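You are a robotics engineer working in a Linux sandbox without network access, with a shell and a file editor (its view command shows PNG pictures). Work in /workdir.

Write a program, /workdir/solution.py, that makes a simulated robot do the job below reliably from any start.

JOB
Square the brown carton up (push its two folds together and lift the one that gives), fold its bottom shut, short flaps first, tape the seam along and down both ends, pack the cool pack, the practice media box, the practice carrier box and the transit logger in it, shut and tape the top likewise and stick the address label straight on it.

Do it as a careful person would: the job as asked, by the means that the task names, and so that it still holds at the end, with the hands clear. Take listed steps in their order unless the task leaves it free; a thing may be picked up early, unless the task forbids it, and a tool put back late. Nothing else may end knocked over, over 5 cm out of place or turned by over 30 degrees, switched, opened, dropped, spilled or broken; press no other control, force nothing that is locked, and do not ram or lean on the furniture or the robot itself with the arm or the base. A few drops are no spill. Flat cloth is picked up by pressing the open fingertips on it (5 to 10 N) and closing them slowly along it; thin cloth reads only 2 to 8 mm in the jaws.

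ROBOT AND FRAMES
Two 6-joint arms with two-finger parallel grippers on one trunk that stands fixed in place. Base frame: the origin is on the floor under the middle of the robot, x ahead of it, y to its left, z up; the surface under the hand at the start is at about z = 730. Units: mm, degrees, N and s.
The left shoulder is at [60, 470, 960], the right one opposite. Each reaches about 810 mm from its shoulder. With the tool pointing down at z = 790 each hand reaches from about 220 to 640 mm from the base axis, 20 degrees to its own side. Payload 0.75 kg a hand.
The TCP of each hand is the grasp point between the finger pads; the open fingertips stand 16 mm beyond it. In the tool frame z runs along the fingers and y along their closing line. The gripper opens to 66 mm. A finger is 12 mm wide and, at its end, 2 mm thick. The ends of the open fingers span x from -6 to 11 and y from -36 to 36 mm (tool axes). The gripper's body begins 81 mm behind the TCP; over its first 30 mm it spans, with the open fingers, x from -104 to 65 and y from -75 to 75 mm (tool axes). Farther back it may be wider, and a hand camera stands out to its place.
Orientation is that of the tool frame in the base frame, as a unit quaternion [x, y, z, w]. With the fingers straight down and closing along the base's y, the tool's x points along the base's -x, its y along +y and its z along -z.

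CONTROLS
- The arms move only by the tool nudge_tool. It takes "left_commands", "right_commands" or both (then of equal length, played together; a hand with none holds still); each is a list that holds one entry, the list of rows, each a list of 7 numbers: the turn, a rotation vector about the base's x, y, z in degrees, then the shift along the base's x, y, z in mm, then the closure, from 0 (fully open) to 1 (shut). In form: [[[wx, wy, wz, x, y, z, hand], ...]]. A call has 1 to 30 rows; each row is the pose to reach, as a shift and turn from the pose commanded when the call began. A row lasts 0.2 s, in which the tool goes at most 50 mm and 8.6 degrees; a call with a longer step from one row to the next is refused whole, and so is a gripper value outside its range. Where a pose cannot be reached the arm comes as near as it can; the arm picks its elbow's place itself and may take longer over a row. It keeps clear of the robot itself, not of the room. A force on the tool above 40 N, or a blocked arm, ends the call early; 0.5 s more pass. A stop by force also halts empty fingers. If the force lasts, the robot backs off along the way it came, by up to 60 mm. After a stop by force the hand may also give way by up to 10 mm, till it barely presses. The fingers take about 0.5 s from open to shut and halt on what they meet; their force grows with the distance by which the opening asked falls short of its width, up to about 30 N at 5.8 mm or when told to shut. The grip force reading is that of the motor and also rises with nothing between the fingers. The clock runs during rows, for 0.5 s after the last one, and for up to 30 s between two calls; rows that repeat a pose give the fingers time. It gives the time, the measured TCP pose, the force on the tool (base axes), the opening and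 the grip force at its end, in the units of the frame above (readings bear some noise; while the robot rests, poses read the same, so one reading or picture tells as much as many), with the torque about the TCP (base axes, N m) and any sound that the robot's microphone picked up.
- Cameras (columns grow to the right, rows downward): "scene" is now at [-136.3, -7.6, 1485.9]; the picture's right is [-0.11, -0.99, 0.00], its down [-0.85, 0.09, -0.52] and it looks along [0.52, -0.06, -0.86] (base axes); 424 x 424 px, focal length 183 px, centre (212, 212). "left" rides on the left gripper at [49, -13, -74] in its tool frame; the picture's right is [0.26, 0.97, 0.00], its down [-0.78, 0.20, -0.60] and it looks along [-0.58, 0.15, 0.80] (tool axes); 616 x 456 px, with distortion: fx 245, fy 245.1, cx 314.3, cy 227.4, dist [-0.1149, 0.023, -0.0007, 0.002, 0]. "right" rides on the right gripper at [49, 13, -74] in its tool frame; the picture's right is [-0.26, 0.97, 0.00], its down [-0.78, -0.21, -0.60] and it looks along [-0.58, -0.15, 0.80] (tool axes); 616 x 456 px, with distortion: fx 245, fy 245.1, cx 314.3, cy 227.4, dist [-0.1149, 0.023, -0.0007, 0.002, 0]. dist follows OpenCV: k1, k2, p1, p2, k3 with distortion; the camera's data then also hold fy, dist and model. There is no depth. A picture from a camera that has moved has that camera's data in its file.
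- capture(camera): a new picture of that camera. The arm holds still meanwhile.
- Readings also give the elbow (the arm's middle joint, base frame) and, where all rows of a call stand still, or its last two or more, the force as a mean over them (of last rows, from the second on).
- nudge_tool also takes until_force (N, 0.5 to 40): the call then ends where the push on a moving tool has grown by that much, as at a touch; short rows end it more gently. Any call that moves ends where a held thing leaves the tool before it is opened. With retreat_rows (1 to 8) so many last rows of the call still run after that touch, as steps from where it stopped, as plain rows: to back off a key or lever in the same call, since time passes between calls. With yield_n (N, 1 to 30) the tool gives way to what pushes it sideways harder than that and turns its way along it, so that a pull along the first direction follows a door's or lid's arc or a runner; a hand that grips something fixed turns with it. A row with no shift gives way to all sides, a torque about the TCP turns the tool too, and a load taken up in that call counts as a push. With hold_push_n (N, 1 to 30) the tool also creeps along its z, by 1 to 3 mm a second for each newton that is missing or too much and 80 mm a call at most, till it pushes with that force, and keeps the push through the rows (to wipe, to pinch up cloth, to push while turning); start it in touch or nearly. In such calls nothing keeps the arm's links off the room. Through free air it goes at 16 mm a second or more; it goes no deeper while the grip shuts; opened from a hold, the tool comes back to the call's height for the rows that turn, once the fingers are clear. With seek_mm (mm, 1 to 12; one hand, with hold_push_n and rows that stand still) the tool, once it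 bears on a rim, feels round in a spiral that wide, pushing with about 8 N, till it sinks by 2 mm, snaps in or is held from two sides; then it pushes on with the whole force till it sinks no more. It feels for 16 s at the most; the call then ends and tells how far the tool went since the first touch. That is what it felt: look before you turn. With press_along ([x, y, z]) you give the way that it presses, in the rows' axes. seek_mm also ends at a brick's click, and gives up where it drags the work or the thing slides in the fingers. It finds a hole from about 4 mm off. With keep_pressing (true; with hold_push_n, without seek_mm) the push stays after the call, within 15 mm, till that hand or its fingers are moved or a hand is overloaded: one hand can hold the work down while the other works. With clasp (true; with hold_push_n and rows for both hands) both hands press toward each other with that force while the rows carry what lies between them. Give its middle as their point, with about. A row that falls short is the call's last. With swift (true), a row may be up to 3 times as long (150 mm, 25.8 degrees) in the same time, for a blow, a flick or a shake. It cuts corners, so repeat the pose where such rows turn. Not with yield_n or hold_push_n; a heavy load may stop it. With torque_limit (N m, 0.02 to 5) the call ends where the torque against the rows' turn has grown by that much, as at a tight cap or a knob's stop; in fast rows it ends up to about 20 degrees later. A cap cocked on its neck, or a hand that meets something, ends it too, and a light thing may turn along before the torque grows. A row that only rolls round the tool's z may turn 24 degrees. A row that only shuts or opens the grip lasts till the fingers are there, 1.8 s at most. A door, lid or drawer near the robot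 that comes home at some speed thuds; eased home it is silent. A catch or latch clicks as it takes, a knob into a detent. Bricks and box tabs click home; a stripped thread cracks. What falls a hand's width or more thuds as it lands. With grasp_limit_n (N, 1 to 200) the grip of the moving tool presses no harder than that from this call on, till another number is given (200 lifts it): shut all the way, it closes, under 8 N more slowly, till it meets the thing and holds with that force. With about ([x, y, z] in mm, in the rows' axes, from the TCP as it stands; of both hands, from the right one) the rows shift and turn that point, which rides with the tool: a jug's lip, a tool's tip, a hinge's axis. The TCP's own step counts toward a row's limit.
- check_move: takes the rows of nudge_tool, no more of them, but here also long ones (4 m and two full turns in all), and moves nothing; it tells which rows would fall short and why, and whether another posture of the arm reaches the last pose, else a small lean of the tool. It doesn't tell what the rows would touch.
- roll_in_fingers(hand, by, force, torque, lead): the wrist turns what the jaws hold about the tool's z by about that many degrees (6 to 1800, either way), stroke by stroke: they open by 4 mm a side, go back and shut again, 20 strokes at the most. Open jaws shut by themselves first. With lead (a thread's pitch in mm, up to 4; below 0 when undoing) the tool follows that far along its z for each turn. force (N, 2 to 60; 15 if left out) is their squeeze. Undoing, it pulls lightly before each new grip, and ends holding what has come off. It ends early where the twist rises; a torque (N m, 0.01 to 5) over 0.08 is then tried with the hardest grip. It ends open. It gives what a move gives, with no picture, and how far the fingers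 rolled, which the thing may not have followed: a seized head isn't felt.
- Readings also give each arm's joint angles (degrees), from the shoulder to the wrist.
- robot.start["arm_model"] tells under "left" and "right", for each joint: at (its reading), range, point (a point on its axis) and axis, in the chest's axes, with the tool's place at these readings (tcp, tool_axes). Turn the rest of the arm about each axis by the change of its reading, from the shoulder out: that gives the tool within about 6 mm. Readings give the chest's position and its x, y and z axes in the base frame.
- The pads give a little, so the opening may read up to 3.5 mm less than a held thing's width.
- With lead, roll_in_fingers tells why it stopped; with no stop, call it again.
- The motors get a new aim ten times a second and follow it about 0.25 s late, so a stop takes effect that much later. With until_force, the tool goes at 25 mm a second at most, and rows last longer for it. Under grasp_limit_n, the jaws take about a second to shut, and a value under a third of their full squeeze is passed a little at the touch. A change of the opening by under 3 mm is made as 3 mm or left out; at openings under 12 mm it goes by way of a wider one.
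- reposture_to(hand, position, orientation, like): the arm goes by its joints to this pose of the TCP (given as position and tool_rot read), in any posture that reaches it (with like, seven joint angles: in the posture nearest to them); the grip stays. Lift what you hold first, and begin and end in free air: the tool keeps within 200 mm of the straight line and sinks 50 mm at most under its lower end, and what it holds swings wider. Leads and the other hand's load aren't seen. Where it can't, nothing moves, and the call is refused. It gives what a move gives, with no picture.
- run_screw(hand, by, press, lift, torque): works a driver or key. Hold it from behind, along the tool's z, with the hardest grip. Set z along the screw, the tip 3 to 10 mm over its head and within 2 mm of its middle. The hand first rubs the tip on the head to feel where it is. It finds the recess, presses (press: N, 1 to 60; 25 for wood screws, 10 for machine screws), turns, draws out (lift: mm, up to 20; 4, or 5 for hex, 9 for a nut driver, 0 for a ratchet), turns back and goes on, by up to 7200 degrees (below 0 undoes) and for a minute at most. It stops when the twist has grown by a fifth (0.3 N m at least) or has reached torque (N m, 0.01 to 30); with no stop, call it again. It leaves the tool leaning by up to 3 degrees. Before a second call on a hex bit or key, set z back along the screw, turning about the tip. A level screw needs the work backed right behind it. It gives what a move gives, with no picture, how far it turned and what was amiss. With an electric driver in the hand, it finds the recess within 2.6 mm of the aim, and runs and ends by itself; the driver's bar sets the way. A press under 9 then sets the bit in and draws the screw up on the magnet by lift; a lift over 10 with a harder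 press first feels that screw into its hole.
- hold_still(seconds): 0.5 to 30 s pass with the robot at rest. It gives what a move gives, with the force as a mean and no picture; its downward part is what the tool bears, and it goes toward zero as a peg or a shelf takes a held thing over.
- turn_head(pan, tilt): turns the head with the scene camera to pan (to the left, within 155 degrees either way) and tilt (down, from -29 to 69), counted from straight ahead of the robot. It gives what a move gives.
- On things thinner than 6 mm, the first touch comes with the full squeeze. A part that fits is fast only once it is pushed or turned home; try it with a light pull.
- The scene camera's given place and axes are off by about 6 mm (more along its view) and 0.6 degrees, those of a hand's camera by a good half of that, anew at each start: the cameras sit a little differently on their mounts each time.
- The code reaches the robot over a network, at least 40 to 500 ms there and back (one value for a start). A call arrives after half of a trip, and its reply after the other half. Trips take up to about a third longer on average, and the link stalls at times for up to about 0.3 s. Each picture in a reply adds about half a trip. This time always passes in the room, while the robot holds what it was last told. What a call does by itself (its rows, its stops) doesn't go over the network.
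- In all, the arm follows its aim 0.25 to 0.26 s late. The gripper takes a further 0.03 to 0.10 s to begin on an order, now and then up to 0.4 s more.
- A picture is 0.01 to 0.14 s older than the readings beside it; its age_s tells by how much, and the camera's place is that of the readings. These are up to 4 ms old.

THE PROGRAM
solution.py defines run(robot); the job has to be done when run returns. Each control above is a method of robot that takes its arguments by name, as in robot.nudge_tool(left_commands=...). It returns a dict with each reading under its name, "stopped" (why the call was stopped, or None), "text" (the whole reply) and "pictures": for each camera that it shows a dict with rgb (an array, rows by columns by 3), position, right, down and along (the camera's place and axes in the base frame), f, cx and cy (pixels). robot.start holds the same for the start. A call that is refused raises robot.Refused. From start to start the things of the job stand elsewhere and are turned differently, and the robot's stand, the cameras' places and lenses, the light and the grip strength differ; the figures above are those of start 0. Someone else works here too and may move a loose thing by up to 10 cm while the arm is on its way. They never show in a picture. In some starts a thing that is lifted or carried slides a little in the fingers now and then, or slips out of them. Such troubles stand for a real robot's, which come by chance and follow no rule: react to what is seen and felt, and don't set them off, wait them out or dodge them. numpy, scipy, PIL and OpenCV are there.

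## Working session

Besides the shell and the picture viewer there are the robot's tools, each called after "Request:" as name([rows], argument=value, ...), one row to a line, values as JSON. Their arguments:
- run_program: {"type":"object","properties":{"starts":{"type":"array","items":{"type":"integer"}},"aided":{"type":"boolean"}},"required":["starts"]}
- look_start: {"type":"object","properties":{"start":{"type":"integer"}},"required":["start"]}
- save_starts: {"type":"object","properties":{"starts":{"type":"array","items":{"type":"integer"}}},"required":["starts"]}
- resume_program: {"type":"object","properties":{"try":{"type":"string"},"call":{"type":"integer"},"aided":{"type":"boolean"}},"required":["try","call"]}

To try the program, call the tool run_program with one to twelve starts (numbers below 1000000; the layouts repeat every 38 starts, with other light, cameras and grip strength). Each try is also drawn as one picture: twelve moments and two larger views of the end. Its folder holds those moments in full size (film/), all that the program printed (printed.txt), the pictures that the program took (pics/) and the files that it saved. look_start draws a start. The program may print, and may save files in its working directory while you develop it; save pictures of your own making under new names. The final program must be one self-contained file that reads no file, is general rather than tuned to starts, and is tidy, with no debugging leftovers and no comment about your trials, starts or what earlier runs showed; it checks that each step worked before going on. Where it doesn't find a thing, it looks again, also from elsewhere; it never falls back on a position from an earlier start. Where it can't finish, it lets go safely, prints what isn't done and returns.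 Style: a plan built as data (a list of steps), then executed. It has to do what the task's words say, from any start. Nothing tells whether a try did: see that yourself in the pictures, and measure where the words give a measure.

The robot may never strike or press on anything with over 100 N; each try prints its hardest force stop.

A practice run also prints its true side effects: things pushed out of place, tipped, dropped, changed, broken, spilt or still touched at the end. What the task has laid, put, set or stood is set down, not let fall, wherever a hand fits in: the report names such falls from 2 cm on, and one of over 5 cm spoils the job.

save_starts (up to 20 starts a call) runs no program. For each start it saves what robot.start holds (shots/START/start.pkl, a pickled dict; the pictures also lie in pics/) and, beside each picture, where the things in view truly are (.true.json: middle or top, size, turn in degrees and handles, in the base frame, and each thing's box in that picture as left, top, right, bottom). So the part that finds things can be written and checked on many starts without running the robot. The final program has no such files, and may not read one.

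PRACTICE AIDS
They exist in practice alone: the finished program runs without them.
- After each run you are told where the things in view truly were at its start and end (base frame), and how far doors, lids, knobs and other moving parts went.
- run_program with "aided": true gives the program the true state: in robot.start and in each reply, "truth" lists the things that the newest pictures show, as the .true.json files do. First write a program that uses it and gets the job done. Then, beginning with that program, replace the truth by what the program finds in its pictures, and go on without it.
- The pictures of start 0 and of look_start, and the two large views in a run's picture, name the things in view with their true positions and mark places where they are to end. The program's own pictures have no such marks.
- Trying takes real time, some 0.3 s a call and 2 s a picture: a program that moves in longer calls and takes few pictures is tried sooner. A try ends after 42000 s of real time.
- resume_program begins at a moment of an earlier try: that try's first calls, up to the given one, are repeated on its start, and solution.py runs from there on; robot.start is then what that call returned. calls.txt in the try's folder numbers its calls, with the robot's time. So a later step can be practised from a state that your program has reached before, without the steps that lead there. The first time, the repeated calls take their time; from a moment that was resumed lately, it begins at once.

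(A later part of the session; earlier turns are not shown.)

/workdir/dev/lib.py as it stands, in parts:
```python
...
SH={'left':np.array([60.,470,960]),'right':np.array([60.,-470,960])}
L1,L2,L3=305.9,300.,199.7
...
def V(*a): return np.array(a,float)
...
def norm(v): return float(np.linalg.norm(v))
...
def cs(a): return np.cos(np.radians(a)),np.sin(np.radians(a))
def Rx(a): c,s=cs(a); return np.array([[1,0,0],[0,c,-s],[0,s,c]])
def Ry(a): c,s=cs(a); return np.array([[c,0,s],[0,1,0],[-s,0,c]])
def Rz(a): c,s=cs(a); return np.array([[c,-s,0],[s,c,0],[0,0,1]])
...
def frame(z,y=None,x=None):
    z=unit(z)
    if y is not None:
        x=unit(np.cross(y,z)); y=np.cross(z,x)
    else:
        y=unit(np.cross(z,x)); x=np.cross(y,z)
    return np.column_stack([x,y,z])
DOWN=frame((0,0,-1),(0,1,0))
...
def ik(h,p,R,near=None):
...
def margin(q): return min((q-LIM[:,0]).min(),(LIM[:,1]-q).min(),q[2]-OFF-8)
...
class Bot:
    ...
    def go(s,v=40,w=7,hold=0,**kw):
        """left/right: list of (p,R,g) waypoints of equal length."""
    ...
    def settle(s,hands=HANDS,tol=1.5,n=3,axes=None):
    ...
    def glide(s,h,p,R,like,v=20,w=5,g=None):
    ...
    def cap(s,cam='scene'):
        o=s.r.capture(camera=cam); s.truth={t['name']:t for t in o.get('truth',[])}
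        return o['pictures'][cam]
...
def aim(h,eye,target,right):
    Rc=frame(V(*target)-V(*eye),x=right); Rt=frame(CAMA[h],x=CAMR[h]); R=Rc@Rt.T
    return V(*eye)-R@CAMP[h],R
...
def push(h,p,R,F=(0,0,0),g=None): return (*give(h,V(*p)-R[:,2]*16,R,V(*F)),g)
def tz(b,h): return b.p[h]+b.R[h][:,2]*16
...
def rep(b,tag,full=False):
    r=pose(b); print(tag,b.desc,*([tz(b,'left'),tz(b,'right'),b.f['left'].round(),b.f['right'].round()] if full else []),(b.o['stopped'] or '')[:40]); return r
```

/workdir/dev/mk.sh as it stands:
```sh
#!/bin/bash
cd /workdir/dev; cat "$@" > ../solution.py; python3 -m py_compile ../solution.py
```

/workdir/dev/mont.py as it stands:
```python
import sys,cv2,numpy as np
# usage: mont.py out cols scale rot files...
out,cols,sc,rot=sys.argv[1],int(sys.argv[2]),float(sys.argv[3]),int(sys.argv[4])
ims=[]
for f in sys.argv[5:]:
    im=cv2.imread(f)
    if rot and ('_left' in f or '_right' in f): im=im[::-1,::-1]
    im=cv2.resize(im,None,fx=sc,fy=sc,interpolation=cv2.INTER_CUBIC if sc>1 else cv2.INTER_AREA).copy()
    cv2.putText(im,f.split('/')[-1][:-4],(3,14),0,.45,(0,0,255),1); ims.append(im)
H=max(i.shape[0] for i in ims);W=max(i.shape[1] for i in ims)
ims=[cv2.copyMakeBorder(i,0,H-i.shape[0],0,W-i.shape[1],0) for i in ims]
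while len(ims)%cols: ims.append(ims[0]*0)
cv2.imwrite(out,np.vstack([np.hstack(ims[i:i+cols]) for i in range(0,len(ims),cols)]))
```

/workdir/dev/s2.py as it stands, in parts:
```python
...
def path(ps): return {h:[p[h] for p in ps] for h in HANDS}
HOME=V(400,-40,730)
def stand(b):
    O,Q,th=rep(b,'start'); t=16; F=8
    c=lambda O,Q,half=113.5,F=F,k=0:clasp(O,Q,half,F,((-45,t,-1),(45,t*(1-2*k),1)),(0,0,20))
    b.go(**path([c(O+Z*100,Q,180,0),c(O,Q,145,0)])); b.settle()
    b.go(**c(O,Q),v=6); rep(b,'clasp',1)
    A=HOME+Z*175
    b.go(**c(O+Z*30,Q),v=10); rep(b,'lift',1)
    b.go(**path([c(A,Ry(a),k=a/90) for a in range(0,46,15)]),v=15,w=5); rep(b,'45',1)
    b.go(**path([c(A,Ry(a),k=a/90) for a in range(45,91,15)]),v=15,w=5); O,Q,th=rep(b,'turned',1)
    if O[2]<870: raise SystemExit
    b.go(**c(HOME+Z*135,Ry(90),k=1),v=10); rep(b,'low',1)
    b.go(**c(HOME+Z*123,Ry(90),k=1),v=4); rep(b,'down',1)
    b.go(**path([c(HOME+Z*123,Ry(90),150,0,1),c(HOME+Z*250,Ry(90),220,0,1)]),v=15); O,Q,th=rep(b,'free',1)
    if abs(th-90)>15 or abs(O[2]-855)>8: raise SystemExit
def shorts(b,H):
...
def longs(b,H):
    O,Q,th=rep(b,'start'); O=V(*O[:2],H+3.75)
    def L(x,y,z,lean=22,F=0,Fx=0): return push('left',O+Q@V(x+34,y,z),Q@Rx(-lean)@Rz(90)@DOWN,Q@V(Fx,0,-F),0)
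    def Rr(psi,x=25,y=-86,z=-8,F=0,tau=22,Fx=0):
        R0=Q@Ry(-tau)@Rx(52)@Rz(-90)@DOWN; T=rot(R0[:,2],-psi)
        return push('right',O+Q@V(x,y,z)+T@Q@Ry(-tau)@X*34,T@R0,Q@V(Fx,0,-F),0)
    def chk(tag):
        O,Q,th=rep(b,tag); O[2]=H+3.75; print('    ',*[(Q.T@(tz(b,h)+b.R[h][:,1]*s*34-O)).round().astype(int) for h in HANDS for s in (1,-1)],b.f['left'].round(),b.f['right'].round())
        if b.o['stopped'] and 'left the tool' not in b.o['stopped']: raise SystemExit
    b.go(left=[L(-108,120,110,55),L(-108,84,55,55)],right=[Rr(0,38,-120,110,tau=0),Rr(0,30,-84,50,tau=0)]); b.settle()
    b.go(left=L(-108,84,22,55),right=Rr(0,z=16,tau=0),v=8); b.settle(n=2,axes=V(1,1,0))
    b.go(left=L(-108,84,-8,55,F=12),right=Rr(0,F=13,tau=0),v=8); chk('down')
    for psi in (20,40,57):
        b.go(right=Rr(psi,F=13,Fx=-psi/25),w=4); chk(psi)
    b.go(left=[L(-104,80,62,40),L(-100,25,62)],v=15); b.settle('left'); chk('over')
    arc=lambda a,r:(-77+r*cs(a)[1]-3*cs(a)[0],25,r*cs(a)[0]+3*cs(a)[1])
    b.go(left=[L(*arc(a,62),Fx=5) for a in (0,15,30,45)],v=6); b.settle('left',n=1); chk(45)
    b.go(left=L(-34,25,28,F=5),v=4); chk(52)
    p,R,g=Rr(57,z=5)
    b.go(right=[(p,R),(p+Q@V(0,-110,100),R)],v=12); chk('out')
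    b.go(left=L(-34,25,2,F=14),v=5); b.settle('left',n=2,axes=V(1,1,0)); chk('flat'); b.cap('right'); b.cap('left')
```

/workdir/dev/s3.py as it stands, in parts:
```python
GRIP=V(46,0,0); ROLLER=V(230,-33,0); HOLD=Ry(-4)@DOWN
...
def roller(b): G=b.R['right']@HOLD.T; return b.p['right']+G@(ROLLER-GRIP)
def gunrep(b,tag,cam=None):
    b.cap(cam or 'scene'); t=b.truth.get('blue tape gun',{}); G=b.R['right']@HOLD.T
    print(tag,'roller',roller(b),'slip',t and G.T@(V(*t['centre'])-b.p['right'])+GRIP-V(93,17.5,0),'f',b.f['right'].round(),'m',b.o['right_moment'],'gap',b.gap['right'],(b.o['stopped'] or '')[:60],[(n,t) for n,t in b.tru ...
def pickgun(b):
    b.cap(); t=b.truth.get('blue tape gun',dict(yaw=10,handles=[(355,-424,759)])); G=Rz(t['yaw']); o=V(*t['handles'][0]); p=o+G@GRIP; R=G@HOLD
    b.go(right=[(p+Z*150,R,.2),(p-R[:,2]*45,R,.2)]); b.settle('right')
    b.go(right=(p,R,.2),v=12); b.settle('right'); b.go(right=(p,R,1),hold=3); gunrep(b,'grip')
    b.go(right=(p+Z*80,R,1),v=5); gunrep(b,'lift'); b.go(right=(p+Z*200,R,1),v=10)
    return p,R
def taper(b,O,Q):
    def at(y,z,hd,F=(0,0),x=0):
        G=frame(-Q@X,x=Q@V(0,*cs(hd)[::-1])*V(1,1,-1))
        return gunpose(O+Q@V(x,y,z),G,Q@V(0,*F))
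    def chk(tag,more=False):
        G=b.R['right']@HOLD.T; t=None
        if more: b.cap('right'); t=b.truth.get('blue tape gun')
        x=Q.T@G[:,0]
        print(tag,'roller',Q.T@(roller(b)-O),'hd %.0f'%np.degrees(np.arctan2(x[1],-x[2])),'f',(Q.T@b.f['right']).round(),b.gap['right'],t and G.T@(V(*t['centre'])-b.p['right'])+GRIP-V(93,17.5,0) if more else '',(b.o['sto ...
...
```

```bash
cd /workdir; cat > dev/t.py <<'E'
exec(open('dev/lib.py').read()); exec(open('dev/s3.py').read())
P=[(-145,-50,8),(-124,-50,8),(-124,12,8),(0,12,-10),(112,12,-30),(124,0,-45),(124,-50,-48),(150,-40,-30)]
for cx in (360,400,440):
 for cy in (-20,-50,-80,-110):
  row=[]
  for psi in (0,5,10,15,20,25,30):
   m=[]
   for top in (908,838):
    O=V(cx,cy,top); Q=Rz(psi); at,_=taper(None,O,Q); q=V(28,-26,154,-140,42,4); ms=[]
    for a,b_ in zip(P,P[1:]):
        for k in np.linspace(0,1,3):
          p,R,g=at(*(V(*a)*(1-k)+V(*b_)*k)); q1=ik('right',p,R,q); ms.append(min(margin(q1),90-abs(q1-q).max() if ms else 99)); q=q1
    m.append(min(ms))
   row.append('%4d'%max(min(m),-9))
  print(cx,cy,*row)
E
python dev/t.py
```

```text
360 -20   -9   -9   -9   -9   -9    2    2
360 -50   -9   -9   -9   -9    4    7   -3
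360 -80   -9   -9   -8    6   11    0   -9
360 -110   -9    0    8   14    3   -9   -9
400 -20   -9   -9   -9   -9   -9    0   -2
400 -50   -9   -9   -9   -9    2    2   -9
400 -80   -9   -9   -9    4    6   -4   -9
400 -110   -9   -4    6   10   -1   -9   -9
440 -20   -9   -9   -9   -9   -9   -1   -9
440 -50   -9   -9   -9   -9    0   -2   -9
440 -80   -9   -9   -9    1    1   -9   -9
440 -110   -9   -9    3    5   -4   -9   -9
```

```bash
cd /workdir; cat > dev/r.py <<'E'
def run(robot):
    b=Bot(robot); O,Q,th=rep(b,'start'); O[2]=908.5
    L=lambda O,Q,z,F=0:push('left',O+Q@V(0,30,z),Q@Rx(-22)@Rz(90)@DOWN,(0,0,-F),0)
    b.go(left=L(O,Q,40)); b.settle('left'); b.go(left=L(O,Q,0,8),v=6); rep(b,'press')
    O2=V(385,-110,908.5); Q2=Rz(13); b.go(left=L(O2,Q2,0,8),v=8); rep(b,'drag'); b.settle('left',axes=V(1,1,0)); rep(b,'drag')
    b.go(left=[L(O2,Q2,40),(V(300,380,1050),DOWN)],v=20); O,Q,th=rep(b,'free'); O[2]=908.5; at,chk=taper(b,O,Q)
    b.go(right=[at(-100,60,0),at(20,40,-10)],v=15,w=3); b.settle('right'); chk('over',1)
    b.go(right=at(20,12,-10,(0,-4)),v=3); chk('down')
    for y,hd in ((50,-15),(80,-25),(105,-30)): b.go(right=at(y,12,hd,(1,-4)),v=4); chk(y); rep(b,'   ')
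    for y,z,hd in ((120,8,-40),(124,-5,-46),(122,-20,-48),(118,-35,-48),(114,-50,-48),(110,-60,-48)): b.go(right=at(y,z,hd),v=3,w=3); chk(z); rep(b,'   ')
    for hd in (-40,-33,-26): b.go(right=at(110,-60,hd),v=3,w=3); chk(hd); rep(b,'   ')
    b.go(right=[at(140,-50,-30),at(140,60,-20),at(-100,100,0)],v=10,w=3); chk('away')
    b.go(left=aim('left',O+Q@V(0,260,120),O+Q@V(0,110,-20),(-1,0,0))); b.cap('left'); b.cap()
E
dev/mk.sh lib.py s1.py s2.py s3.py r.py
```

```text
(no output)
```

Request:
resume_program(try="054_start3", call=156, aided=true)

```text
start 3: the program ran to its end; ended at 331 s after 46 calls; force stops 0; side effects: course gun is still touched; picture: runs/055_start3/film.png
truly, at the start (base frame, mm): brown carton middle [420.0, -15.0, 732.0], turned -90.0 degrees; cool pack middle [367.0, 174.0, 742.0], turned 162.0 degrees; brown carton inside top [375.0, -15.0, 808.0], turned -90.0 degrees; practice media box middle [363.0, 392.0, 749.0], turned -106.0 degrees; practice carrier box middle [549.0, 256.0, 743.0], turned -108.0 degrees; transit logger middle [432.0, 276.0, 739.0], turned 107.0 degrees; address label middle [375.0, -535.0, 806.0], turned -90.0 degrees; brown carton back bottom flap middle [331.0, -165.0, 741.0], turned to 0.0 degrees (shut 90.0, open 0.0); brown carton back wall middle [420.0, -165.0, 741.0], turned to 178.0 degrees (shut 90.0, open 0.0); brown carton front bottom flap middle [331.0, -15.0, 732.0], turned to 0.0 degrees (shut 90.0, open 0.0); brown carton left bottom flap middle [335.0, 20.0, 738.0], turned to 0.0 degrees (shut 90.0, open 0.0); brown carton left wall middle [420.0, 20.0, 738.0], turned to 2.0 degrees (shut 90.0, open 0.0); brown carton back top flap middle [509.0, -165.0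, 741.0], turned to 0.0 degrees (shut 90.0, open 0.0); brown carton front top flap middle [509.0, -15.0, 732.0], turned to 0.0 degrees (shut 90.0, open 0.0); brown carton left top flap middle [505.0, 20.0, 738.0], turned to 0.0 degrees (shut 90.0, open 0.0); blue tape gun middle [444.0, -391.0, 759.0], turned 10.0 degrees
truly, at the end (base frame, mm): brown carton middle [300.0, -176.0, 856.0], turned -75.0 degrees; cool pack middle [367.0, 191.0, 742.0], turned 166.0 degrees; brown carton inside top [374.0, -157.0, 901.0], turned -75.0 degrees; practice media box middle [363.0, 392.0, 749.0], turned -106.0 degrees; practice carrier box middle [549.0, 256.0, 743.0], turned -108.0 degrees; address label middle [375.0, -535.0, 806.0], turned -90.0 degrees; blue tape gun middle [405.0, -253.0, 1148.0], turned 1.0 degrees; brown carton left wall middle [345.0, -46.0, 856.0], turned to 92.4 degrees (shut 90.0, open 0.0); brown carton left bottom flap middle [357.0, -82.0, 903.0], turned to 89.9 degrees (shut 90.0, open 0.0); brown carton left top flap middle [346.0, -46.0, 771.0], turned to 0.0 degrees (shut 90.0, open 0.0); brown carton front bottom flap middle [337.0, -167.0, 907.0], turned to 90.2 degrees (shut 90.0, open 0.0); brown carton back bottom flap middle [410.0, -141.0, 907.0], turned to 90.2 degrees (shut 90.0, open 0.0); brown carton back wall middle [447.0, -131.0, 856.0], turned to 87.6 degrees (shut 90.0, open 0.0); brown carton right bottom flap middle [391.0, -226.0, 903.0], turned to 89.9 degrees (shut 90.0, open 0.0); brown carton front top flap middle [303.0, -175.0, 768.0], turned to 4.6 degrees (shut 90.0, open 0.0); brown carton back top flap middle [447.0, -131.0, 768.0], turned to -0.3 degrees (shut 90.0, open 0.0)
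truly, parts that move: brown carton back bottom flap turns from 90 (shut) to 0 (open) degrees: 0 at the start, 0 to 90.3 on the way, 90.2 at the end; brown carton back wall turns from 90 (shut) to 0 (open) degrees: 178 at the start, 87.6 to 178 on the way, 87.6 at the end; brown carton front bottom flap turns from 90 (shut) to 0 (open) degrees: 0 at the start, 0 to 90.3 on the way, 90.2 at the end; brown carton left bottom flap turns from 90 (shut) to 0 (open) degrees: 0 at the start, 0 to 90 on the way, 89.9 at the end; brown carton left wall turns from 90 (shut) to 0 (open) degrees: 2 at the start, 2 to 92.4 on the way, 92.4 at the end; brown carton back top flap turns from 90 (shut) to 0 (open) degrees: 0 at the start, -0.3 to 0 on the way, -0.3 at the end; brown carton front top flap turns from 90 (shut) to 0 (open) degrees: 0 at the start, 0 to 5.4 on the way, 4.6 at the end; brown carton left top flap turns from 90 (shut) to 0 (open) degrees: 0 at the start, 0 to 0 on the way, 0 at the end
7.3 856.1] yaw=9.7 u=[ -0.    0.1 -57.3] roll=0 th=92.4 bb=90 fb=90 lb=90 rb=90 
drag O=[ 405.4 -101.2  856.1] yaw=14.6 u=[  0.    0.1 -57.3] roll=0 th=92.4 bb=90 fb=90 lb=90 rb=90 
drag O=[ 385.3 -106.5  854.9] yaw=14.6 u=[  0.9   0.3 -57.3] roll=0 th=92.4 bb=90 fb=90 lb=90 rb=90 
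free O=[ 362.4 -115.5  856.1] yaw=14.6 u=[  0.    0.  -57.3] roll=-0 th=92.4 bb=90 fb=90 lb=90 rb=90 
over roller [ 0.9 18.5 39.9] hd -10 f [-1. -7. -5.] 21.6 [-2.6 -3.7 -1.5] 
SOUND rip
down roller [ 1.3 20.5 14.3] hd -10 f [0. 3. 4.] 21.6  
SOUND rip
50 roller [ 1.9 45.6 14.4] hd -16 f [-3. -5.  3.] 21.6  
    O=[ 363.4 -115.3  856.2] yaw=14.7 u=[ -0.1   0.  -57.3] roll=0 th=92.4 bb=90 fb=90 lb=90 ft=4 
SOUND rip, rip
80 roller [ 2.8 72.9 14.2] hd -27 f [-2. -7.  3.] 21.6  
    O=[ 363.4 -115.3  856.2] yaw=14.7 u=[ -0.1   0.  -57.3] roll=0 th=92.4 bb=90 fb=90 lb=90 ft=4 
SOUND rip
105 roller [ 3.3 96.7 13.5] hd -33 f [-4. -8.  2.] 21.6  
    O=[ 363.4 -115.3  856.2] yaw=14.7 u=[ -0.1   0.  -57.3] roll=0 th=92.4 bb=90 fb=90 lb=90 ft=4 
8 roller [  1.4 121.7   3.8] hd -39 f [ -4. -11.  -4.] 21.6  
    O=[ 363.4 -115.3  856.1] yaw=14.7 u=[ -0.    0.1 -57.3] roll=0 th=92.4 bb=90 fb=90 lb=90 
-5 roller [  1.8 125.   -8.8] hd -45 f [ -3. -11.  -4.] 21.6  
    O=[ 363.4 -117.3  856.1] yaw=14.7 u=[ -0.    0.1 -57.3] roll=0 th=92.4 bb=90 fb=90 lb=90 
-20 roller [  1.5 123.  -20.6] hd -47 f [ 0.  0. -1.] 21.6  
    O=[ 363.4 -117.3  856.1] yaw=14.7 u=[ -0.    0.1 -57.3] roll=0 th=92.4 bb=90 fb=90 lb=90 
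-35 roller [  0.9 120.8 -36.3] hd -47 f [-0.  1. -2.] 21.6  
    O=[ 364.4 -119.3  856.1] yaw=14.7 u=[ -0.    0.1 -57.3] roll=0 th=92.4 bb=90 fb=90 lb=90 
-50 roller [  0.2 118.4 -51.6] hd -47 f [ 0.  0. -1.] 21.6  
    O=[ 364.6 -122.   856.2] yaw=14.9 u=[  0.    0.1 -57.3] roll=0 th=92.4 bb=90 fb=90 lb=90 
-60 roller [  0.1 113.1 -61.3] hd -47 f [ 1.  1. -2.] 21.6  
    O=[ 366.1 -126.9  856.1] yaw=15.1 u=[ -0.    0.1 -57.3] roll=0 th=92.4 bb=90 fb=90 lb=90 
-40 roller [ -2.2 109.2 -77. ] hd -41 f [ 3. 13. -8.] 21.6  
    O=[ 368.5 -134.9  856.2] yaw=15.1 u=[  0.1   0.1 -57.3] roll=0 th=92.4 bb=90 fb=90 lb=90 
-33 roller [ -3.4 109.1 -74.6] hd -34 f [ 3. 10. -7.] 21.6  
    O=[ 370.6 -144.   856.2] yaw=14.9 u=[  0.    0.1 -57.3] roll=0 th=92.4 bb=90 fb=90 lb=89 
-26 roller [ -1.7 108.1 -73. ] hd -28 f [ 3. 10. -9.] 21.6  
    O=[ 373.5 -153.7  856.2] yaw=14.7 u=[ -0.    0.  -57.3] roll=0 th=92.4 bb=90 fb=90 lb=89 
SOUND snap
away roller [  2.9 -97.4 100.2] hd -0 f [ 4.  5. -2.] 21.6
```

```bash
cd /workdir; python dev/mont.py tmp/m.png 1 1.3 1 $(ls runs/055_start3/pics/*_left.png | tail -1); grep -n nudge runs/055_start3/calls.txt | tail -28 | awk '{printf "%s %s; ",$1,$2}'
```

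```text
153:153 246.2; 156:156 250.2; 158:158 251.8; 159:159 252.8; 160:160 255.5; 162:162 259.9; 164:164 261.2; 165:165 262.2; 166:166 263.1; 168:168 269.7; 170:170 274.9; 171:171 275.9; 173:173 279.6; 174:174 282.9; 176:176 287.1; 178:178 290.3; 180:180 294.4; 182:182 297.6; 184:184 300.0; 186:186 302.2; 188:188 304.4; 190:190 306.3; 192:192 309.1; 194:194 311.8; 196:196 314.6; 198:198 321.7; 199:199 326.2; 200:200 330.3; 
```

View /workdir/tmp/m.png

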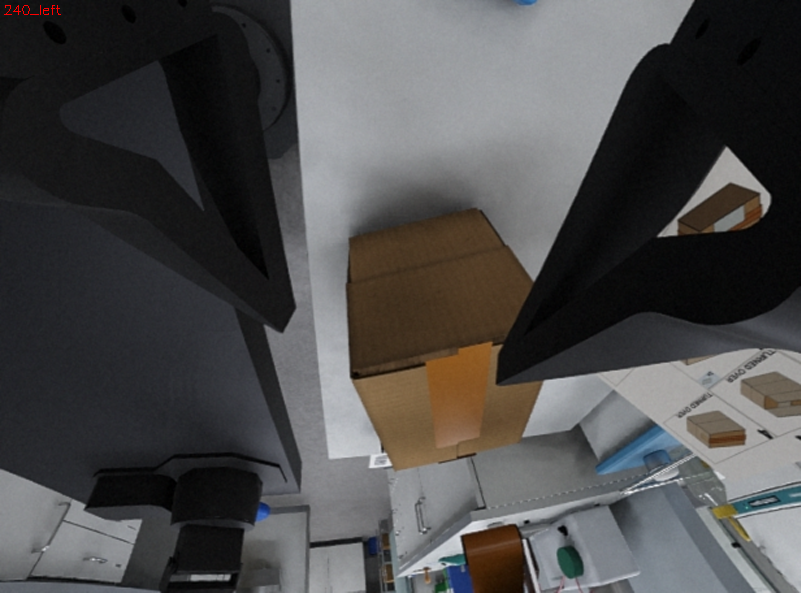

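```bash
cd /workdir
cat > dev/t.py <<'E'
exec(open('dev/lib.py').read()); exec(open('dev/s3.py').read())
def armpts(h,p,R,near=None):
    q=ik(h,p,R,near); sg=-1 if h=='left' else 1
    w=p-R[:,2]*L3; e=w-(Rz(sg*q[0])@Ry(q[1]+q[2]))[:,2]*L2
    P=[np.r_[SH[h]+(e-SH[h])*k,45] for k in np.linspace(0,1,8)]+[np.r_[e+(w-e)*k,35] for k in np.linspace(0,1,12)]
    for l,r in [((0,0,10),8),((0,0,-15),16),((0,0,-45),30),((0,-55,-95),35),((0,0,-95),35),((0,55,-95),35),((-80,0,-108),33),((50,0,-75),22),((0,0,-140),32),((0,0,-170),32)]: P.append(np.r_[p+R@V(*l),r])
    return np.array(P),q
def gunpts(p,R):
    G=R@HOLD.T; return np.array([np.r_[p+G@(V(*l)-GRIP),r] for l,r in [((-50,0,0),18),((-20,0,0),18),((10,0,0),18),((75,0,0),28)]+[((122+30*cs(a)[0],27+30*cs(a)[1],0),33) for a in range(0,360,60)]+[((180,-15,0),32),((225,-28,0),30)]])
def gapm(A,B): return (np.linalg.norm(A[:,None,:3]-B[None,:,:3],axis=2)-A[:,None,3]-B[None,:,3]).min()
P=[(-138,-50,2),(-124,-50,2),(-124,20,2),(-20,12,-5),(60,12,-15),(112,12,-30),(124,10,-45),(124,-55,-48),(140,-50,-40)]
for c,psi in [((385,-60),20),((370,-50),22),((360,-70),18),((400,-70),20)]:
  for top in (908,838):
    O=V(*c,top); Q=Rz(psi); at,_=taper(None,O,Q); q=V(28,-26,154,-140,42,4); ms=[]; S=[]
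    for i,(a,b_) in enumerate(zip(P,P[1:])):
        for k in np.linspace(0,1,4):
          p,R,g=at(*(V(*a)*(1-k)+V(*b_)*k)); A,q=armpts('right',p,R,q); ms.append(margin(q))
          if i>=3: S+=[A,gunpts(p,R)]
    S=np.vstack(S); out=[]
    for s in (40,70):
      for lean in (35,45,55,65):
        for az in (10,20,30,40,50):
          for roll in (0,90,180,270):
            d=Q@V(cs(az)[0]*cs(lean)[1],cs(az)[1]*cs(lean)[1],cs(lean)[0]); R=frame(-d,y=np.cross(Z,d))@Rz(roll)
            p=O+Q@V(62,s,0)-R[:,2]*16; A,ql=armpts('left',p,R)
            if margin(ql)>8: out.append((round(gapm(np.delete(A,20,0),S)),s,lean,az,roll,round(margin(ql)),*ql.round().astype(int).tolist()))
    print(c,psi,top,round(min(ms[:8])),round(min(ms[8:])),sorted(out)[::-1][:3])
E
python dev/t.py
```

```text
(385, -60) 20 908 26 13 [(38, 70, 65, 40, 90, 23, 31, 47, 68, 67, 79, -22), (36, 70, 65, 40, 180, 23, 31, 47, 68, 67, 79, -112), (36, 70, 65, 40, 0, 23, 31, 47, 68, 67, 79, 68)]
(385, -60) 20 838 20 6 [(38, 70, 65, 40, 90, 16, 31, 54, 68, 69, 76, -29), (36, 70, 65, 40, 180, 16, 31, 54, 68, 69, 76, -119), (36, 70, 65, 40, 0, 16, 31, 54, 68, 69, 76, 61)]
(370, -50) 22 908 26 13 [(41, 70, 65, 30, 270, 19, 31, 48, 65, 64, 86, 156), (41, 70, 65, 30, 180, 22, 31, 48, 65, 64, 86, -114), (41, 70, 65, 30, 90, 22, 31, 48, 65, 64, 86, -24)]
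(370, -50) 22 838 20 7 [(41, 70, 65, 30, 270, 15, 31, 55, 65, 65, 83, 149), (41, 70, 65, 30, 180, 15, 31, 55, 65, 65, 83, -121), (41, 70, 65, 30, 90, 15, 31, 55, 65, 65, 83, -31)]
(360, -70) 18 908 34 13 [(38, 70, 65, 40, 90, 24, 33, 46, 70, 68, 79, -23), (37, 70, 65, 30, 270, 15, 33, 53, 55, 64, 90, 160), (37, 70, 65, 30, 180, 17, 33, 53, 55, 64, 90, -110)]
(360, -70) 18 838 27 7 [(38, 70, 65, 40, 90, 17, 33, 53, 70, 69, 76, -30), (37, 70, 65, 30, 270, 10, 33, 60, 55, 64, 87, 154), (37, 70, 65, 30, 180, 10, 33, 60, 55, 64, 87, -116)]
(400, -70) 20 908 21 15 [(38, 70, 65, 40, 90, 19, 31, 51, 60, 67, 81, -18), (37, 70, 65, 30, 270, 9, 31, 60, 41, 64, 93, 166), (37, 70, 65, 30, 180, 10, 31, 60, 41, 64, 93, -104)]
(400, -70) 20 838 16 9 [(38, 70, 65, 40, 90, 12, 31, 58, 60, 68, 78, -25), (36, 70, 65, 40, 180, 12, 31, 58, 60, 68, 78, -115), (36, 70, 65, 40, 0, 12, 31, 58, 60, 68, 78, 65)]
```

```bash
cd /workdir; cat >> dev/s3.py <<'E'
def tape(b,H):
    O,Q,th=rep(b,'start'); O[2]=H+5.5; at,chk=taper(b,O,Q)
    b.go(right=(V(350,-350,1000),DOWN)); home=pickgun(b)
    b.glide('right',*at(-190,40,5)[:2],V(34,-1,136,-160,42,-6),v=12,w=3)
    b.go(right=at(-142,-52,3),v=12,w=3); b.settle('right'); chk('pre',1)
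    b.go(right=at(-124,-52,3,(4,0)),v=3); chk('press',1)
    b.go(right=at(-124,-5,3,(4,1)),v=4); chk('up',1); w=(Q.T@(roller(b)-O))[1]
    b.go(right=[at(-130,10,3),at(-130,28,3),at(-112,28,3)],v=5); b.settle('right'); chk('over',1)
    b.go(right=at(-112,12,3,(0,-5)),v=3); chk('down',1)
    b.go(right=at(-25,12,-5,(1,-5)),v=5); chk('half',1); rep(b,'  ')
    p,R=b.cp['left'],b.cR['left']; b.go(left=(p+Z*45,),v=6); rep(b,'lift')
    d=Q@V(cs(38)[0]*cs(56)[1],cs(38)[1]*cs(56)[1],cs(56)[0]); R=frame(-d,x=Z); L=lambda z,F=0:push('left',O+Q@V(60,65,z),R,(0,0,-F),1)
    b.go(left=L(35),v=15); b.settle('left'); b.go(left=L(0,14),v=5); print(Q.T@(tz(b,'left')-O)); rep(b,'hold',1)
    b.go(right=[at(60,12,-15,(1,-5)),at(112,12,-30,(1,-4))],v=5,w=2); chk('end',1); rep(b,'  ')
    b.go(right=[at(135,14,-40),at(135,-4,-49)],v=4,w=2); b.settle('right'); chk('round',1); rep(b,'  ')
    b.go(right=at(124,-4,-49,(-4,0)),v=3); chk('wall',1); rep(b,'  ')
    b.go(right=at(124,-55,-49,(-4,-1)),v=4); chk('low',1); rep(b,'  ')
    for hd in (-41,-34,-27): b.go(right=at(124+max(0,(hd+37)*.4),-55,hd,(-4,0)),v=3,w=2); chk(hd,1)
    b.go(right=[at(150,-50,-30),at(150,50,-25),at(0,70,-10),at(-190,60,5)],v=10,w=3); chk('away'); rep(b,'  ')
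    b.go(left=L(50),v=8)
    p,R=home; b.glide('right',p+Z*200,R,V(9,-2,112,0,66,-1),v=12,w=3)
    b.go(right=(p+Z*25,R),v=12); b.settle('right'); b.go(right=(p-Z*3,R),v=3); gunrep(b,'down'); b.go(right=(p-Z*3,R,.2),hold=2); b.go(right=(p+Z*120,R,.2),v=15); gunrep(b,'free'); print(b.truth.get('blue tape gun'))
    b.go(left=aim('left',O+Q@V(0,260,120),O+Q@V(0,110,-20),(-1,0,0)),right=aim('right',O+Q@V(-40,-260,120),O+Q@V(0,-110,-20),(1,0,0))); b.cap('left'); b.cap('right'); b.cap()
E
cat > dev/r.py <<'E'
def run(robot):
    b=Bot(robot); O,Q,th=rep(b,'start'); R=b.R['left']; p=tz(b,'left')
    b.go(left=push('left',V(*p[:2],908),R,(0,0,-6),0),v=5); O,Q,th=rep(b,'flat',1); O[2]=908.5
    L=lambda O,Q,z,F=0:push('left',O+Q@V(0,31,z),Q@Rx(-22)@Rz(90)@DOWN,(0,0,-F),0)
    O2=V(370,-62,908.5); Q2=Rz(20); b.go(left=L(O2,Q2,0,3),v=4,w=1); rep(b,'drag',1)
    R=b.R['left']; p=tz(b,'left'); b.go(left=push('left',V(*p[:2],908),R,(0,0,-8),0),v=5); rep(b,'rest',1)
    tape(b,903)
E
dev/mk.sh lib.py s1.py s2.py s3.py r.py
```

```text
(no output)
```

Request:
resume_program(try="050_start3", call=93, aided=true)

```text
start 3: the program ran to its end; ended at 316 s after 87 calls; force stops 0; side effects: none; picture: runs/056_start3/film.png
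truly, at the start (base frame, mm): brown carton middle [420.0, -15.0, 732.0], turned -90.0 degrees; cool pack middle [367.0, 174.0, 742.0], turned 162.0 degrees; brown carton inside top [375.0, -15.0, 808.0], turned -90.0 degrees; practice media box middle [363.0, 392.0, 749.0], turned -106.0 degrees; practice carrier box middle [549.0, 256.0, 743.0], turned -108.0 degrees; transit logger middle [432.0, 276.0, 739.0], turned 107.0 degrees; address label middle [375.0, -535.0, 806.0], turned -90.0 degrees; brown carton back bottom flap middle [331.0, -165.0, 741.0], turned to 0.0 degrees (shut 90.0, open 0.0); brown carton back wall middle [420.0, -165.0, 741.0], turned to 178.0 degrees (shut 90.0, open 0.0); brown carton front bottom flap middle [331.0, -15.0, 732.0], turned to 0.0 degrees (shut 90.0, open 0.0); brown carton left bottom flap middle [335.0, 20.0, 738.0], turned to 0.0 degrees (shut 90.0, open 0.0); brown carton left wall middle [420.0, 20.0, 738.0], turned to 2.0 degrees (shut 90.0, open 0.0); brown carton back top flap middle [509.0, -165.0, 741.0], turned to 0.0 degrees (shut 90.0, open 0.0); brown carton front top flap middle [509.0, -15.0, 732.0], turned to 0.0 degrees (shut 90.0, open 0.0); brown carton left top flap middle [505.0, 20.0, 738.0], turned to 0.0 degrees (shut 90.0, open 0.0); blue tape gun middle [444.0, -391.0, 759.0], turned 10.0 degrees
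truly, at the end (base frame, mm): brown carton middle [315.0, -65.0, 856.0], turned -79.0 degrees; cool pack middle [367.0, 191.0, 742.0], turned 166.0 degrees; brown carton inside top [391.0, -50.0, 901.0], turned -79.0 degrees; practice media box middle [363.0, 392.0, 749.0], turned -106.0 degrees; practice carrier box middle [549.0, 256.0, 743.0], turned -108.0 degrees; transit logger middle [432.0, 276.0, 739.0], turned 107.0 degrees; address label middle [375.0, -535.0, 806.0], turned -90.0 degrees; brown carton right bottom flap middle [403.0, -120.0, 903.0], turned to 90.0 degrees (shut 90.0, open 0.0); brown carton right wall middle [411.0, -157.0, 856.0], turned to 92.4 degrees (shut 90.0, open 0.0); brown carton left bottom flap middle [378.0, 26.0, 903.0], turned to 90.0 degrees (shut 90.0, open 0.0); brown carton left wall middle [369.0, 63.0, 856.0], turned to 92.4 degrees (shut 90.0, open 0.0); brown carton front bottom flap middle [353.0, -57.0, 907.0], turned to 90.3 degrees (shut 90.0, open 0.0); brown carton back bottom flap middle [428.0, -36.0, 907.0], turned to 90.3 degrees (shut 90.0, open 0.0); brown carton right top flap middle [411.0, -157.0, 772.0], turned to 0.0 degrees (shut 90.0, open 0.0); brown carton left top flap middle [369.0, 63.0, 772.0], turned to 0.0 degrees (shut 90.0, open 0.0); brown carton back wall middle [465.0, -29.0, 856.0], turned to 87.6 degrees (shut 90.0, open 0.0)
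truly, parts that move: brown carton back bottom flap turns from 90 (shut) to 0 (open) degrees: 0 at the start, 0 to 90.3 on the way, 90.3 at the end; brown carton back wall turns from 90 (shut) to 0 (open) degrees: 178 at the start, 87.6 to 178 on the way, 87.6 at the end; brown carton front bottom flap turns from 90 (shut) to 0 (open) degrees: 0 at the start, 0 to 90.3 on the way, 90.3 at the end; brown carton left bottom flap turns from 90 (shut) to 0 (open) degrees: 0 at the start, 0 to 90 on the way, 90 at the end; brown carton left wall turns from 90 (shut) to 0 (open) degrees: 2 at the start, 2 to 92.4 on the way, 92.4 at the end; brown carton back top flap turns from 90 (shut) to 0 (open) degrees: 0 at the start, 0 to 0 on the way, 0 at the end; brown carton front top flap turns from 90 (shut) to 0 (open) degrees: 0 at the start, -0.6 to 8.1 on the way, 1.4 at the end; brown carton left top flap turns from 90 (shut) to 0 (open) degrees: 0 at the start, 0 to 0 on the way, 0 at the end
7.999946124244541 [  82.1   70.1   11.3  -85.3   77.1 -148.5]
SOUND rip, rip
LIMIT right -8.0 [  82.1   71.    11.2  -84.1   78.6 -145. ]
LIMIT right -8.0 [  82.1   70.4   11.2  -85.1   77.6 -147. ]
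LIMIT right -8.0 [  82.1   70.2   11.2  -85.2   77.4 -147.2]
SOUND rip
round roller [-16.4  82.3 -15.2] hd -49 f [-1. -4.  7.] 24.7 [-12.1   5.8   3. ] 
   O=[387.  -42.  856.2] yaw=10.3 u=[ -0.1   0.  -57.3] roll=0 th=92.4 bb=90 fb=90 lb=90 rb=90 ft=3 
LIMIT right -7.874012593071976 [  80.6   70.1   11.4  -85.5   77.3 -149.8]
wall roller [-10.   68.7 -21.4] hd -52 f [2. 5. 3.] 25.0 [-13.7   7.3   3.7] 
   O=[388.  -42.  856.2] yaw=10.3 u=[ -0.1  -0.  -57.3] roll=-0 th=92.4 bb=90 fb=90 lb=90 rb=90 ft=2 
LIMIT right -7.776438334348422 [  80.6   74.8   11.5  -86.3   77.  -145. ]
SOUND rip, rip
STOP stopped in row 13 (right hand): the arm was blocked; the commanded pose is now the measure
low roller [ -7.   52.5 -48. ] hd -59 f [ 2.  6. -1.] 28.3 [-17.2  13.4   3. ] stopped in row 13 (right hand): the arm was blocke
   O=[389.  -42.  856.2] yaw=10.3 u=[ -0.1  -0.  -57.3] roll=-0 th=92.4 bb=90 fb=90 lb=90 rb=90 ft=1 stopped in row 13 (right hand): the arm 
LIMIT right -7.838715416072931 [  80.    73.    11.4  -85.6   76.2 -139.2]
SOUND rip
-41 roller [  1.8  69.7 -42.3] hd -50 f [1. 8. 2.] 27.8 [-16.4  12.9   3.6] 
LIMIT right -7.8335987339788655 [  79.4   71.7   11.4  -84.9   75.4 -133.7]
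TEXT ['right hand out of reach, approached as far as the arm can: row 1 (row 1: joint 2 at its end (1 is at the shoulder); short by 3.0 mm and 1.0 degrees)']
-34 roller [  1.7  69.7 -42.2] hd -50 f [1. 9. 2.] 27.8 [-16.3  12.8   3.5] 
-27 roller [  2.4  72.6 -37.1] hd -44 f [ 4. 15.  6.] 27.8 [-16.7  12.5   3.5] 
LIMIT right -8.0 [  42.5  -22.5  131.4 -110.3   36.   -57.8]
SOUND rip
SOUND snap
away roller [  -9.  -201.6   47. ] hd 1 f [ 6.  6. -3.] 21.6  
   O=[390.  -47.  856.2] yaw=10.9 u=[ -0.1   0.  -57.3] roll=0 th=92.4 bb=90 fb=90 lb=90 rb=90 
TEXT ['left hand out of reach, approached as far as the arm can: row 11 (row 11: the arm is stretched; short by 8.0 mm and 0.0 degrees)']
down roller [ 590.5 -416.5  760.3] slip [-0.3  3.3  0.1] f [-5. -1.  7.] m [0.19, 0.41, 0.0] gap 21.6  []
free roller [ 590.  -416.4  870.7] slip [   1.     3.8 -112.3] f [-0. -1. -4.] m [0.08, -0.13, -0.01] gap 52.8  []
{'name': 'blue tape gun', 'centre': [446.0, -387.0, 759.0], 'size': [307.0, 125.0, 58.0], 'yaw': 11.0, 'tilt': 0, 'foot_top_z': [730.0, 788.0], 'handles': [[357.0, -421.0, 759.0]]}
```

```bash
cd /workdir; head -36 runs/056_start3/printed.txt | cut -c1-170; python dev/mont.py tmp/m.png 2 1 1 $(ls runs/056_start3/pics/*_left.png | tail -1) $(ls runs/056_start3/pics/*_right.png | tail -1)
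```

```text
start O=[402.5 -32.5 856.2] yaw=3.3 u=[ -0.1  -0.1 -57.3] roll=-0 th=92.4 bb=58 fb=56 lb=88 rb=88 
flat O=[402.5 -32.5 856.2] yaw=3.3 u=[ -0.1  -0.1 -57.3] roll=-0 th=92.4 bb=90 fb=90 lb=90 rb=90 [402.8  -1.9 907.9] [ 443.5 -204.8 1030.6] [-1.  1. 23.] [ 1.  1. -5.] 
drag O=[385.6 -51.7 856. ] yaw=8.6 u=[  0.1   0.  -57.3] roll=0 th=92.4 bb=90 fb=90 lb=90 rb=90 ft=8 [381.8 -17.9 907. ] [ 443.7 -205.1 1030.6] [ 5.  1. 20.] [-1.  0. -4.
rest O=[386.3 -51.5 856. ] yaw=8.6 u=[  0.1   0.  -57.3] roll=-0 th=92.4 bb=90 fb=90 lb=90 rb=90 ft=7 [382.8 -17.7 907.4] [ 443.7 -205.1 1030.6] [-5.  4. 23.] [ 0.  0. -4
start O=[386.3 -51.5 856. ] yaw=8.6 u=[  0.1   0.  -57.3] roll=-0 th=92.4 bb=90 fb=90 lb=90 rb=90 ft=7 
grip roller [ 587.8 -416.2  758.7] slip [0.2 2.1 0.6] f [-1. -0.  1.] m [0.14, 0.13, -0.08] gap 21.8  []
lift roller [ 582.7 -414.   820.7] slip [-0.1  3.6 -0.7] f [ 1. -1. -9.] m [-0.15, 0.09, 0.05] gap 21.6  []
pre roller [   0.8 -141.7  -53. ] hd 3 f [ 1.  2. -2.] 21.6 [-4.  -3.  -1.8] 
press roller [  -2.5 -128.   -56.9] hd 1 f [-4. -8. -3.] 21.6 [-3.4 -2.9 -1.6] 
up roller [  -2.8 -126.8  -19.2] hd 0 f [  2.  -1. -10.] 21.6 [-4.1 -2.8 -1.7] 
over roller [  -0.2 -110.2   25.1] hd 3 f [ 1.  2. -9.] 21.6 [-4.8 -2.8 -1.2] 
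down roller [  -1.7 -110.5   13.4] hd 4 f [ 1.  0. -0.] 21.6 [-3.3 -3.  -1.6] 
SOUND rip, rip, rip
half roller [  0.7 -23.4  13.4] hd -5 f [-3. -7.  1.] 21.6 [-3.7 -3.2  0.4] 
   O=[386.9 -51.2 856.1] yaw=8.8 u=[  0.1  -0.  -57.3] roll=-0 th=92.4 bb=90 fb=90 lb=90 rb=90 ft=7 
lift O=[385.  -43.  856.2] yaw=10.3 u=[ -0.1   0.  -57.3] roll=0 th=92.4 bb=90 fb=90 lb=90 rb=90 ft=4 
LIMIT left -1.1262703593353365 [ 32.8  64.   18.1  58.5 102.5  90. ]
[58.5 65.7  1.1]
hold O=[384.9 -42.7 856.2] yaw=10.2 u=[ -0.1   0.1 -57.3] roll=0 th=92.4 bb=90 fb=90 lb=90 rb=90 ft=4 [434.4  22.2 909.6] [ 405.7  -87.8 1106.5] [ 6. -3. 24.] [-2. -5.  0
SOUND rip, rip, rip, rip, rip
SOUND rip, rip
end roller [  3.1 110.5  12.6] hd -31 f [ -3. -13.  -0.] 21.6 [-5.4 -2.1  4. ] 
   O=[387.  -42.  856.2] yaw=10.3 u=[ -0.1   0.  -57.3] roll=0 th=92.4 bb=90 fb=90 lb=90 rb=90 ft=3 
LIMIT right -7.999946124244541 [  82.1   70.1   11.3  -85.3   77.1 -148.5]
SOUND rip, rip
LIMIT right -8.0 [  82.1   71.    11.2  -84.1   78.6 -145. ]
LIMIT right -8.0 [  82.1   70.4   11.2  -85.1   77.6 -147. ]
LIMIT right -8.0 [  82.1   70.2   11.2  -85.2   77.4 -147.2]
SOUND rip
round roller [-16.4  82.3 -15.2] hd -49 f [-1. -4.  7.] 24.7 [-12.1   5.8   3. ] 
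   O=[387.  -42.  856.2] yaw=10.3 u=[ -0.1   0.  -57.3] roll=0 th=92.4 bb=90 fb=90 lb=90 rb=90 ft=3 
LIMIT right -7.874012593071976 [  80.6   70.1   11.4  -85.5   77.3 -149.8]
wall roller [-10.   68.7 -21.4] hd -52 f [2. 5. 3.] 25.0 [-13.7   7.3   3.7] 
   O=[388.  -42.  856.2] yaw=10.3 u=[ -0.1  -0.  -57.3] roll=-0 th=92.4 bb=90 fb=90 lb=90 rb=90 ft=2 
LIMIT right -7.776438334348422 [  80.6   74.8   11.5  -86.3   77.  -145. ]
SOUND rip, rip
```

View /workdir/tmp/m.png

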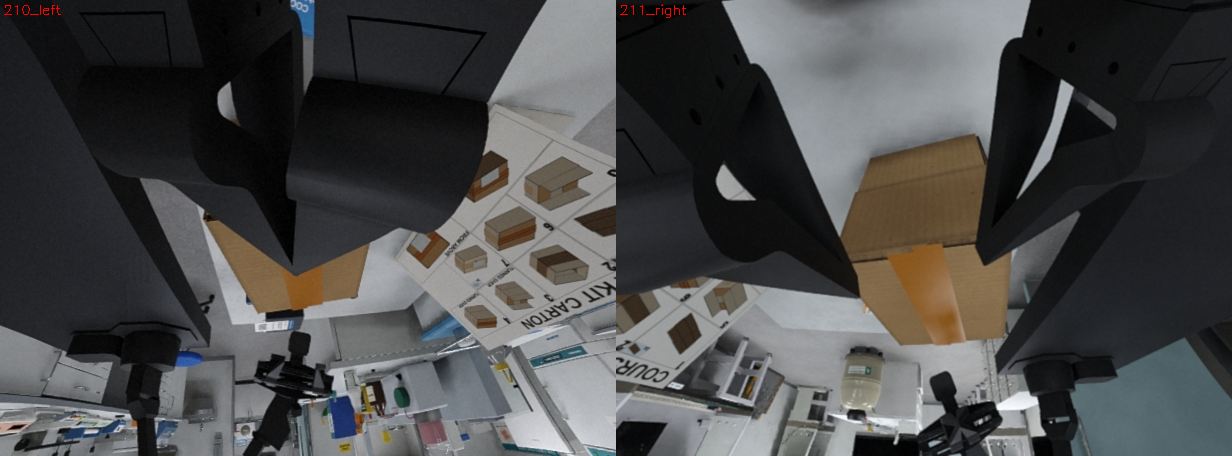

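```bash
cd /workdir; python - <<'E'
s=open('dev/s2.py').read()
s=s.replace("HOME=V(400,-40,730)","HOME=V(372,-66,730); PSI=20; HQ=Rz(PSI)")
s=s.replace("c(A,Ry(a),k=a/90)","c(A,Rz(PSI*a/90)@Ry(a),k=a/90)").replace(",Ry(90),",",HQ@Ry(90),")
s=s.replace("b.go(left=L(-34,25,2,F=14),v=5); b.settle('left',n=2,axes=V(1,1,0)); chk('flat'); b.cap('right'); b.cap('left')","p=tz(b,'left'); b.go(left=push('left',V(*p[:2],O[2]+1.5),b.cR['left'],(0,0,-8),0),v=5); chk('flat')")
open('dev/s2.py','w').write(s)
s=open('dev/s3.py').read()
s=s.replace("b.go(right=at(-124,-52,3,(4,0)),v=3); chk('press',1)","for F in (4,7,10): b.go(right=at(-124,-52,3,(F,0)),v=3); chk(f'press{F}',1)").replace("at(-124,-5,3,(4,1))","at(-124,0,3,(10,3))")
s=s.replace("b.go(right=at(124,-4,-49,(-4,0)),v=3); chk('wall',1); rep(b,'  ')","for F in (4,7,10): b.go(right=at(124,-4,-49,(-F,0)),v=3); chk(f'wall{F}',1)").replace("(-4,-1)","(-10,-1)").replace("hd,(-4,0)","hd,(-10,0)")
open('dev/s3.py','w').write(s)
E
cat > dev/r.py <<'E'
def run(robot):
    b=Bot(robot); stand(b); shorts(b,903); longs(b,903); tape(b,903)
E
dev/mk.sh lib.py s1.py s2.py s3.py r.py
```

```text
(no output)
```

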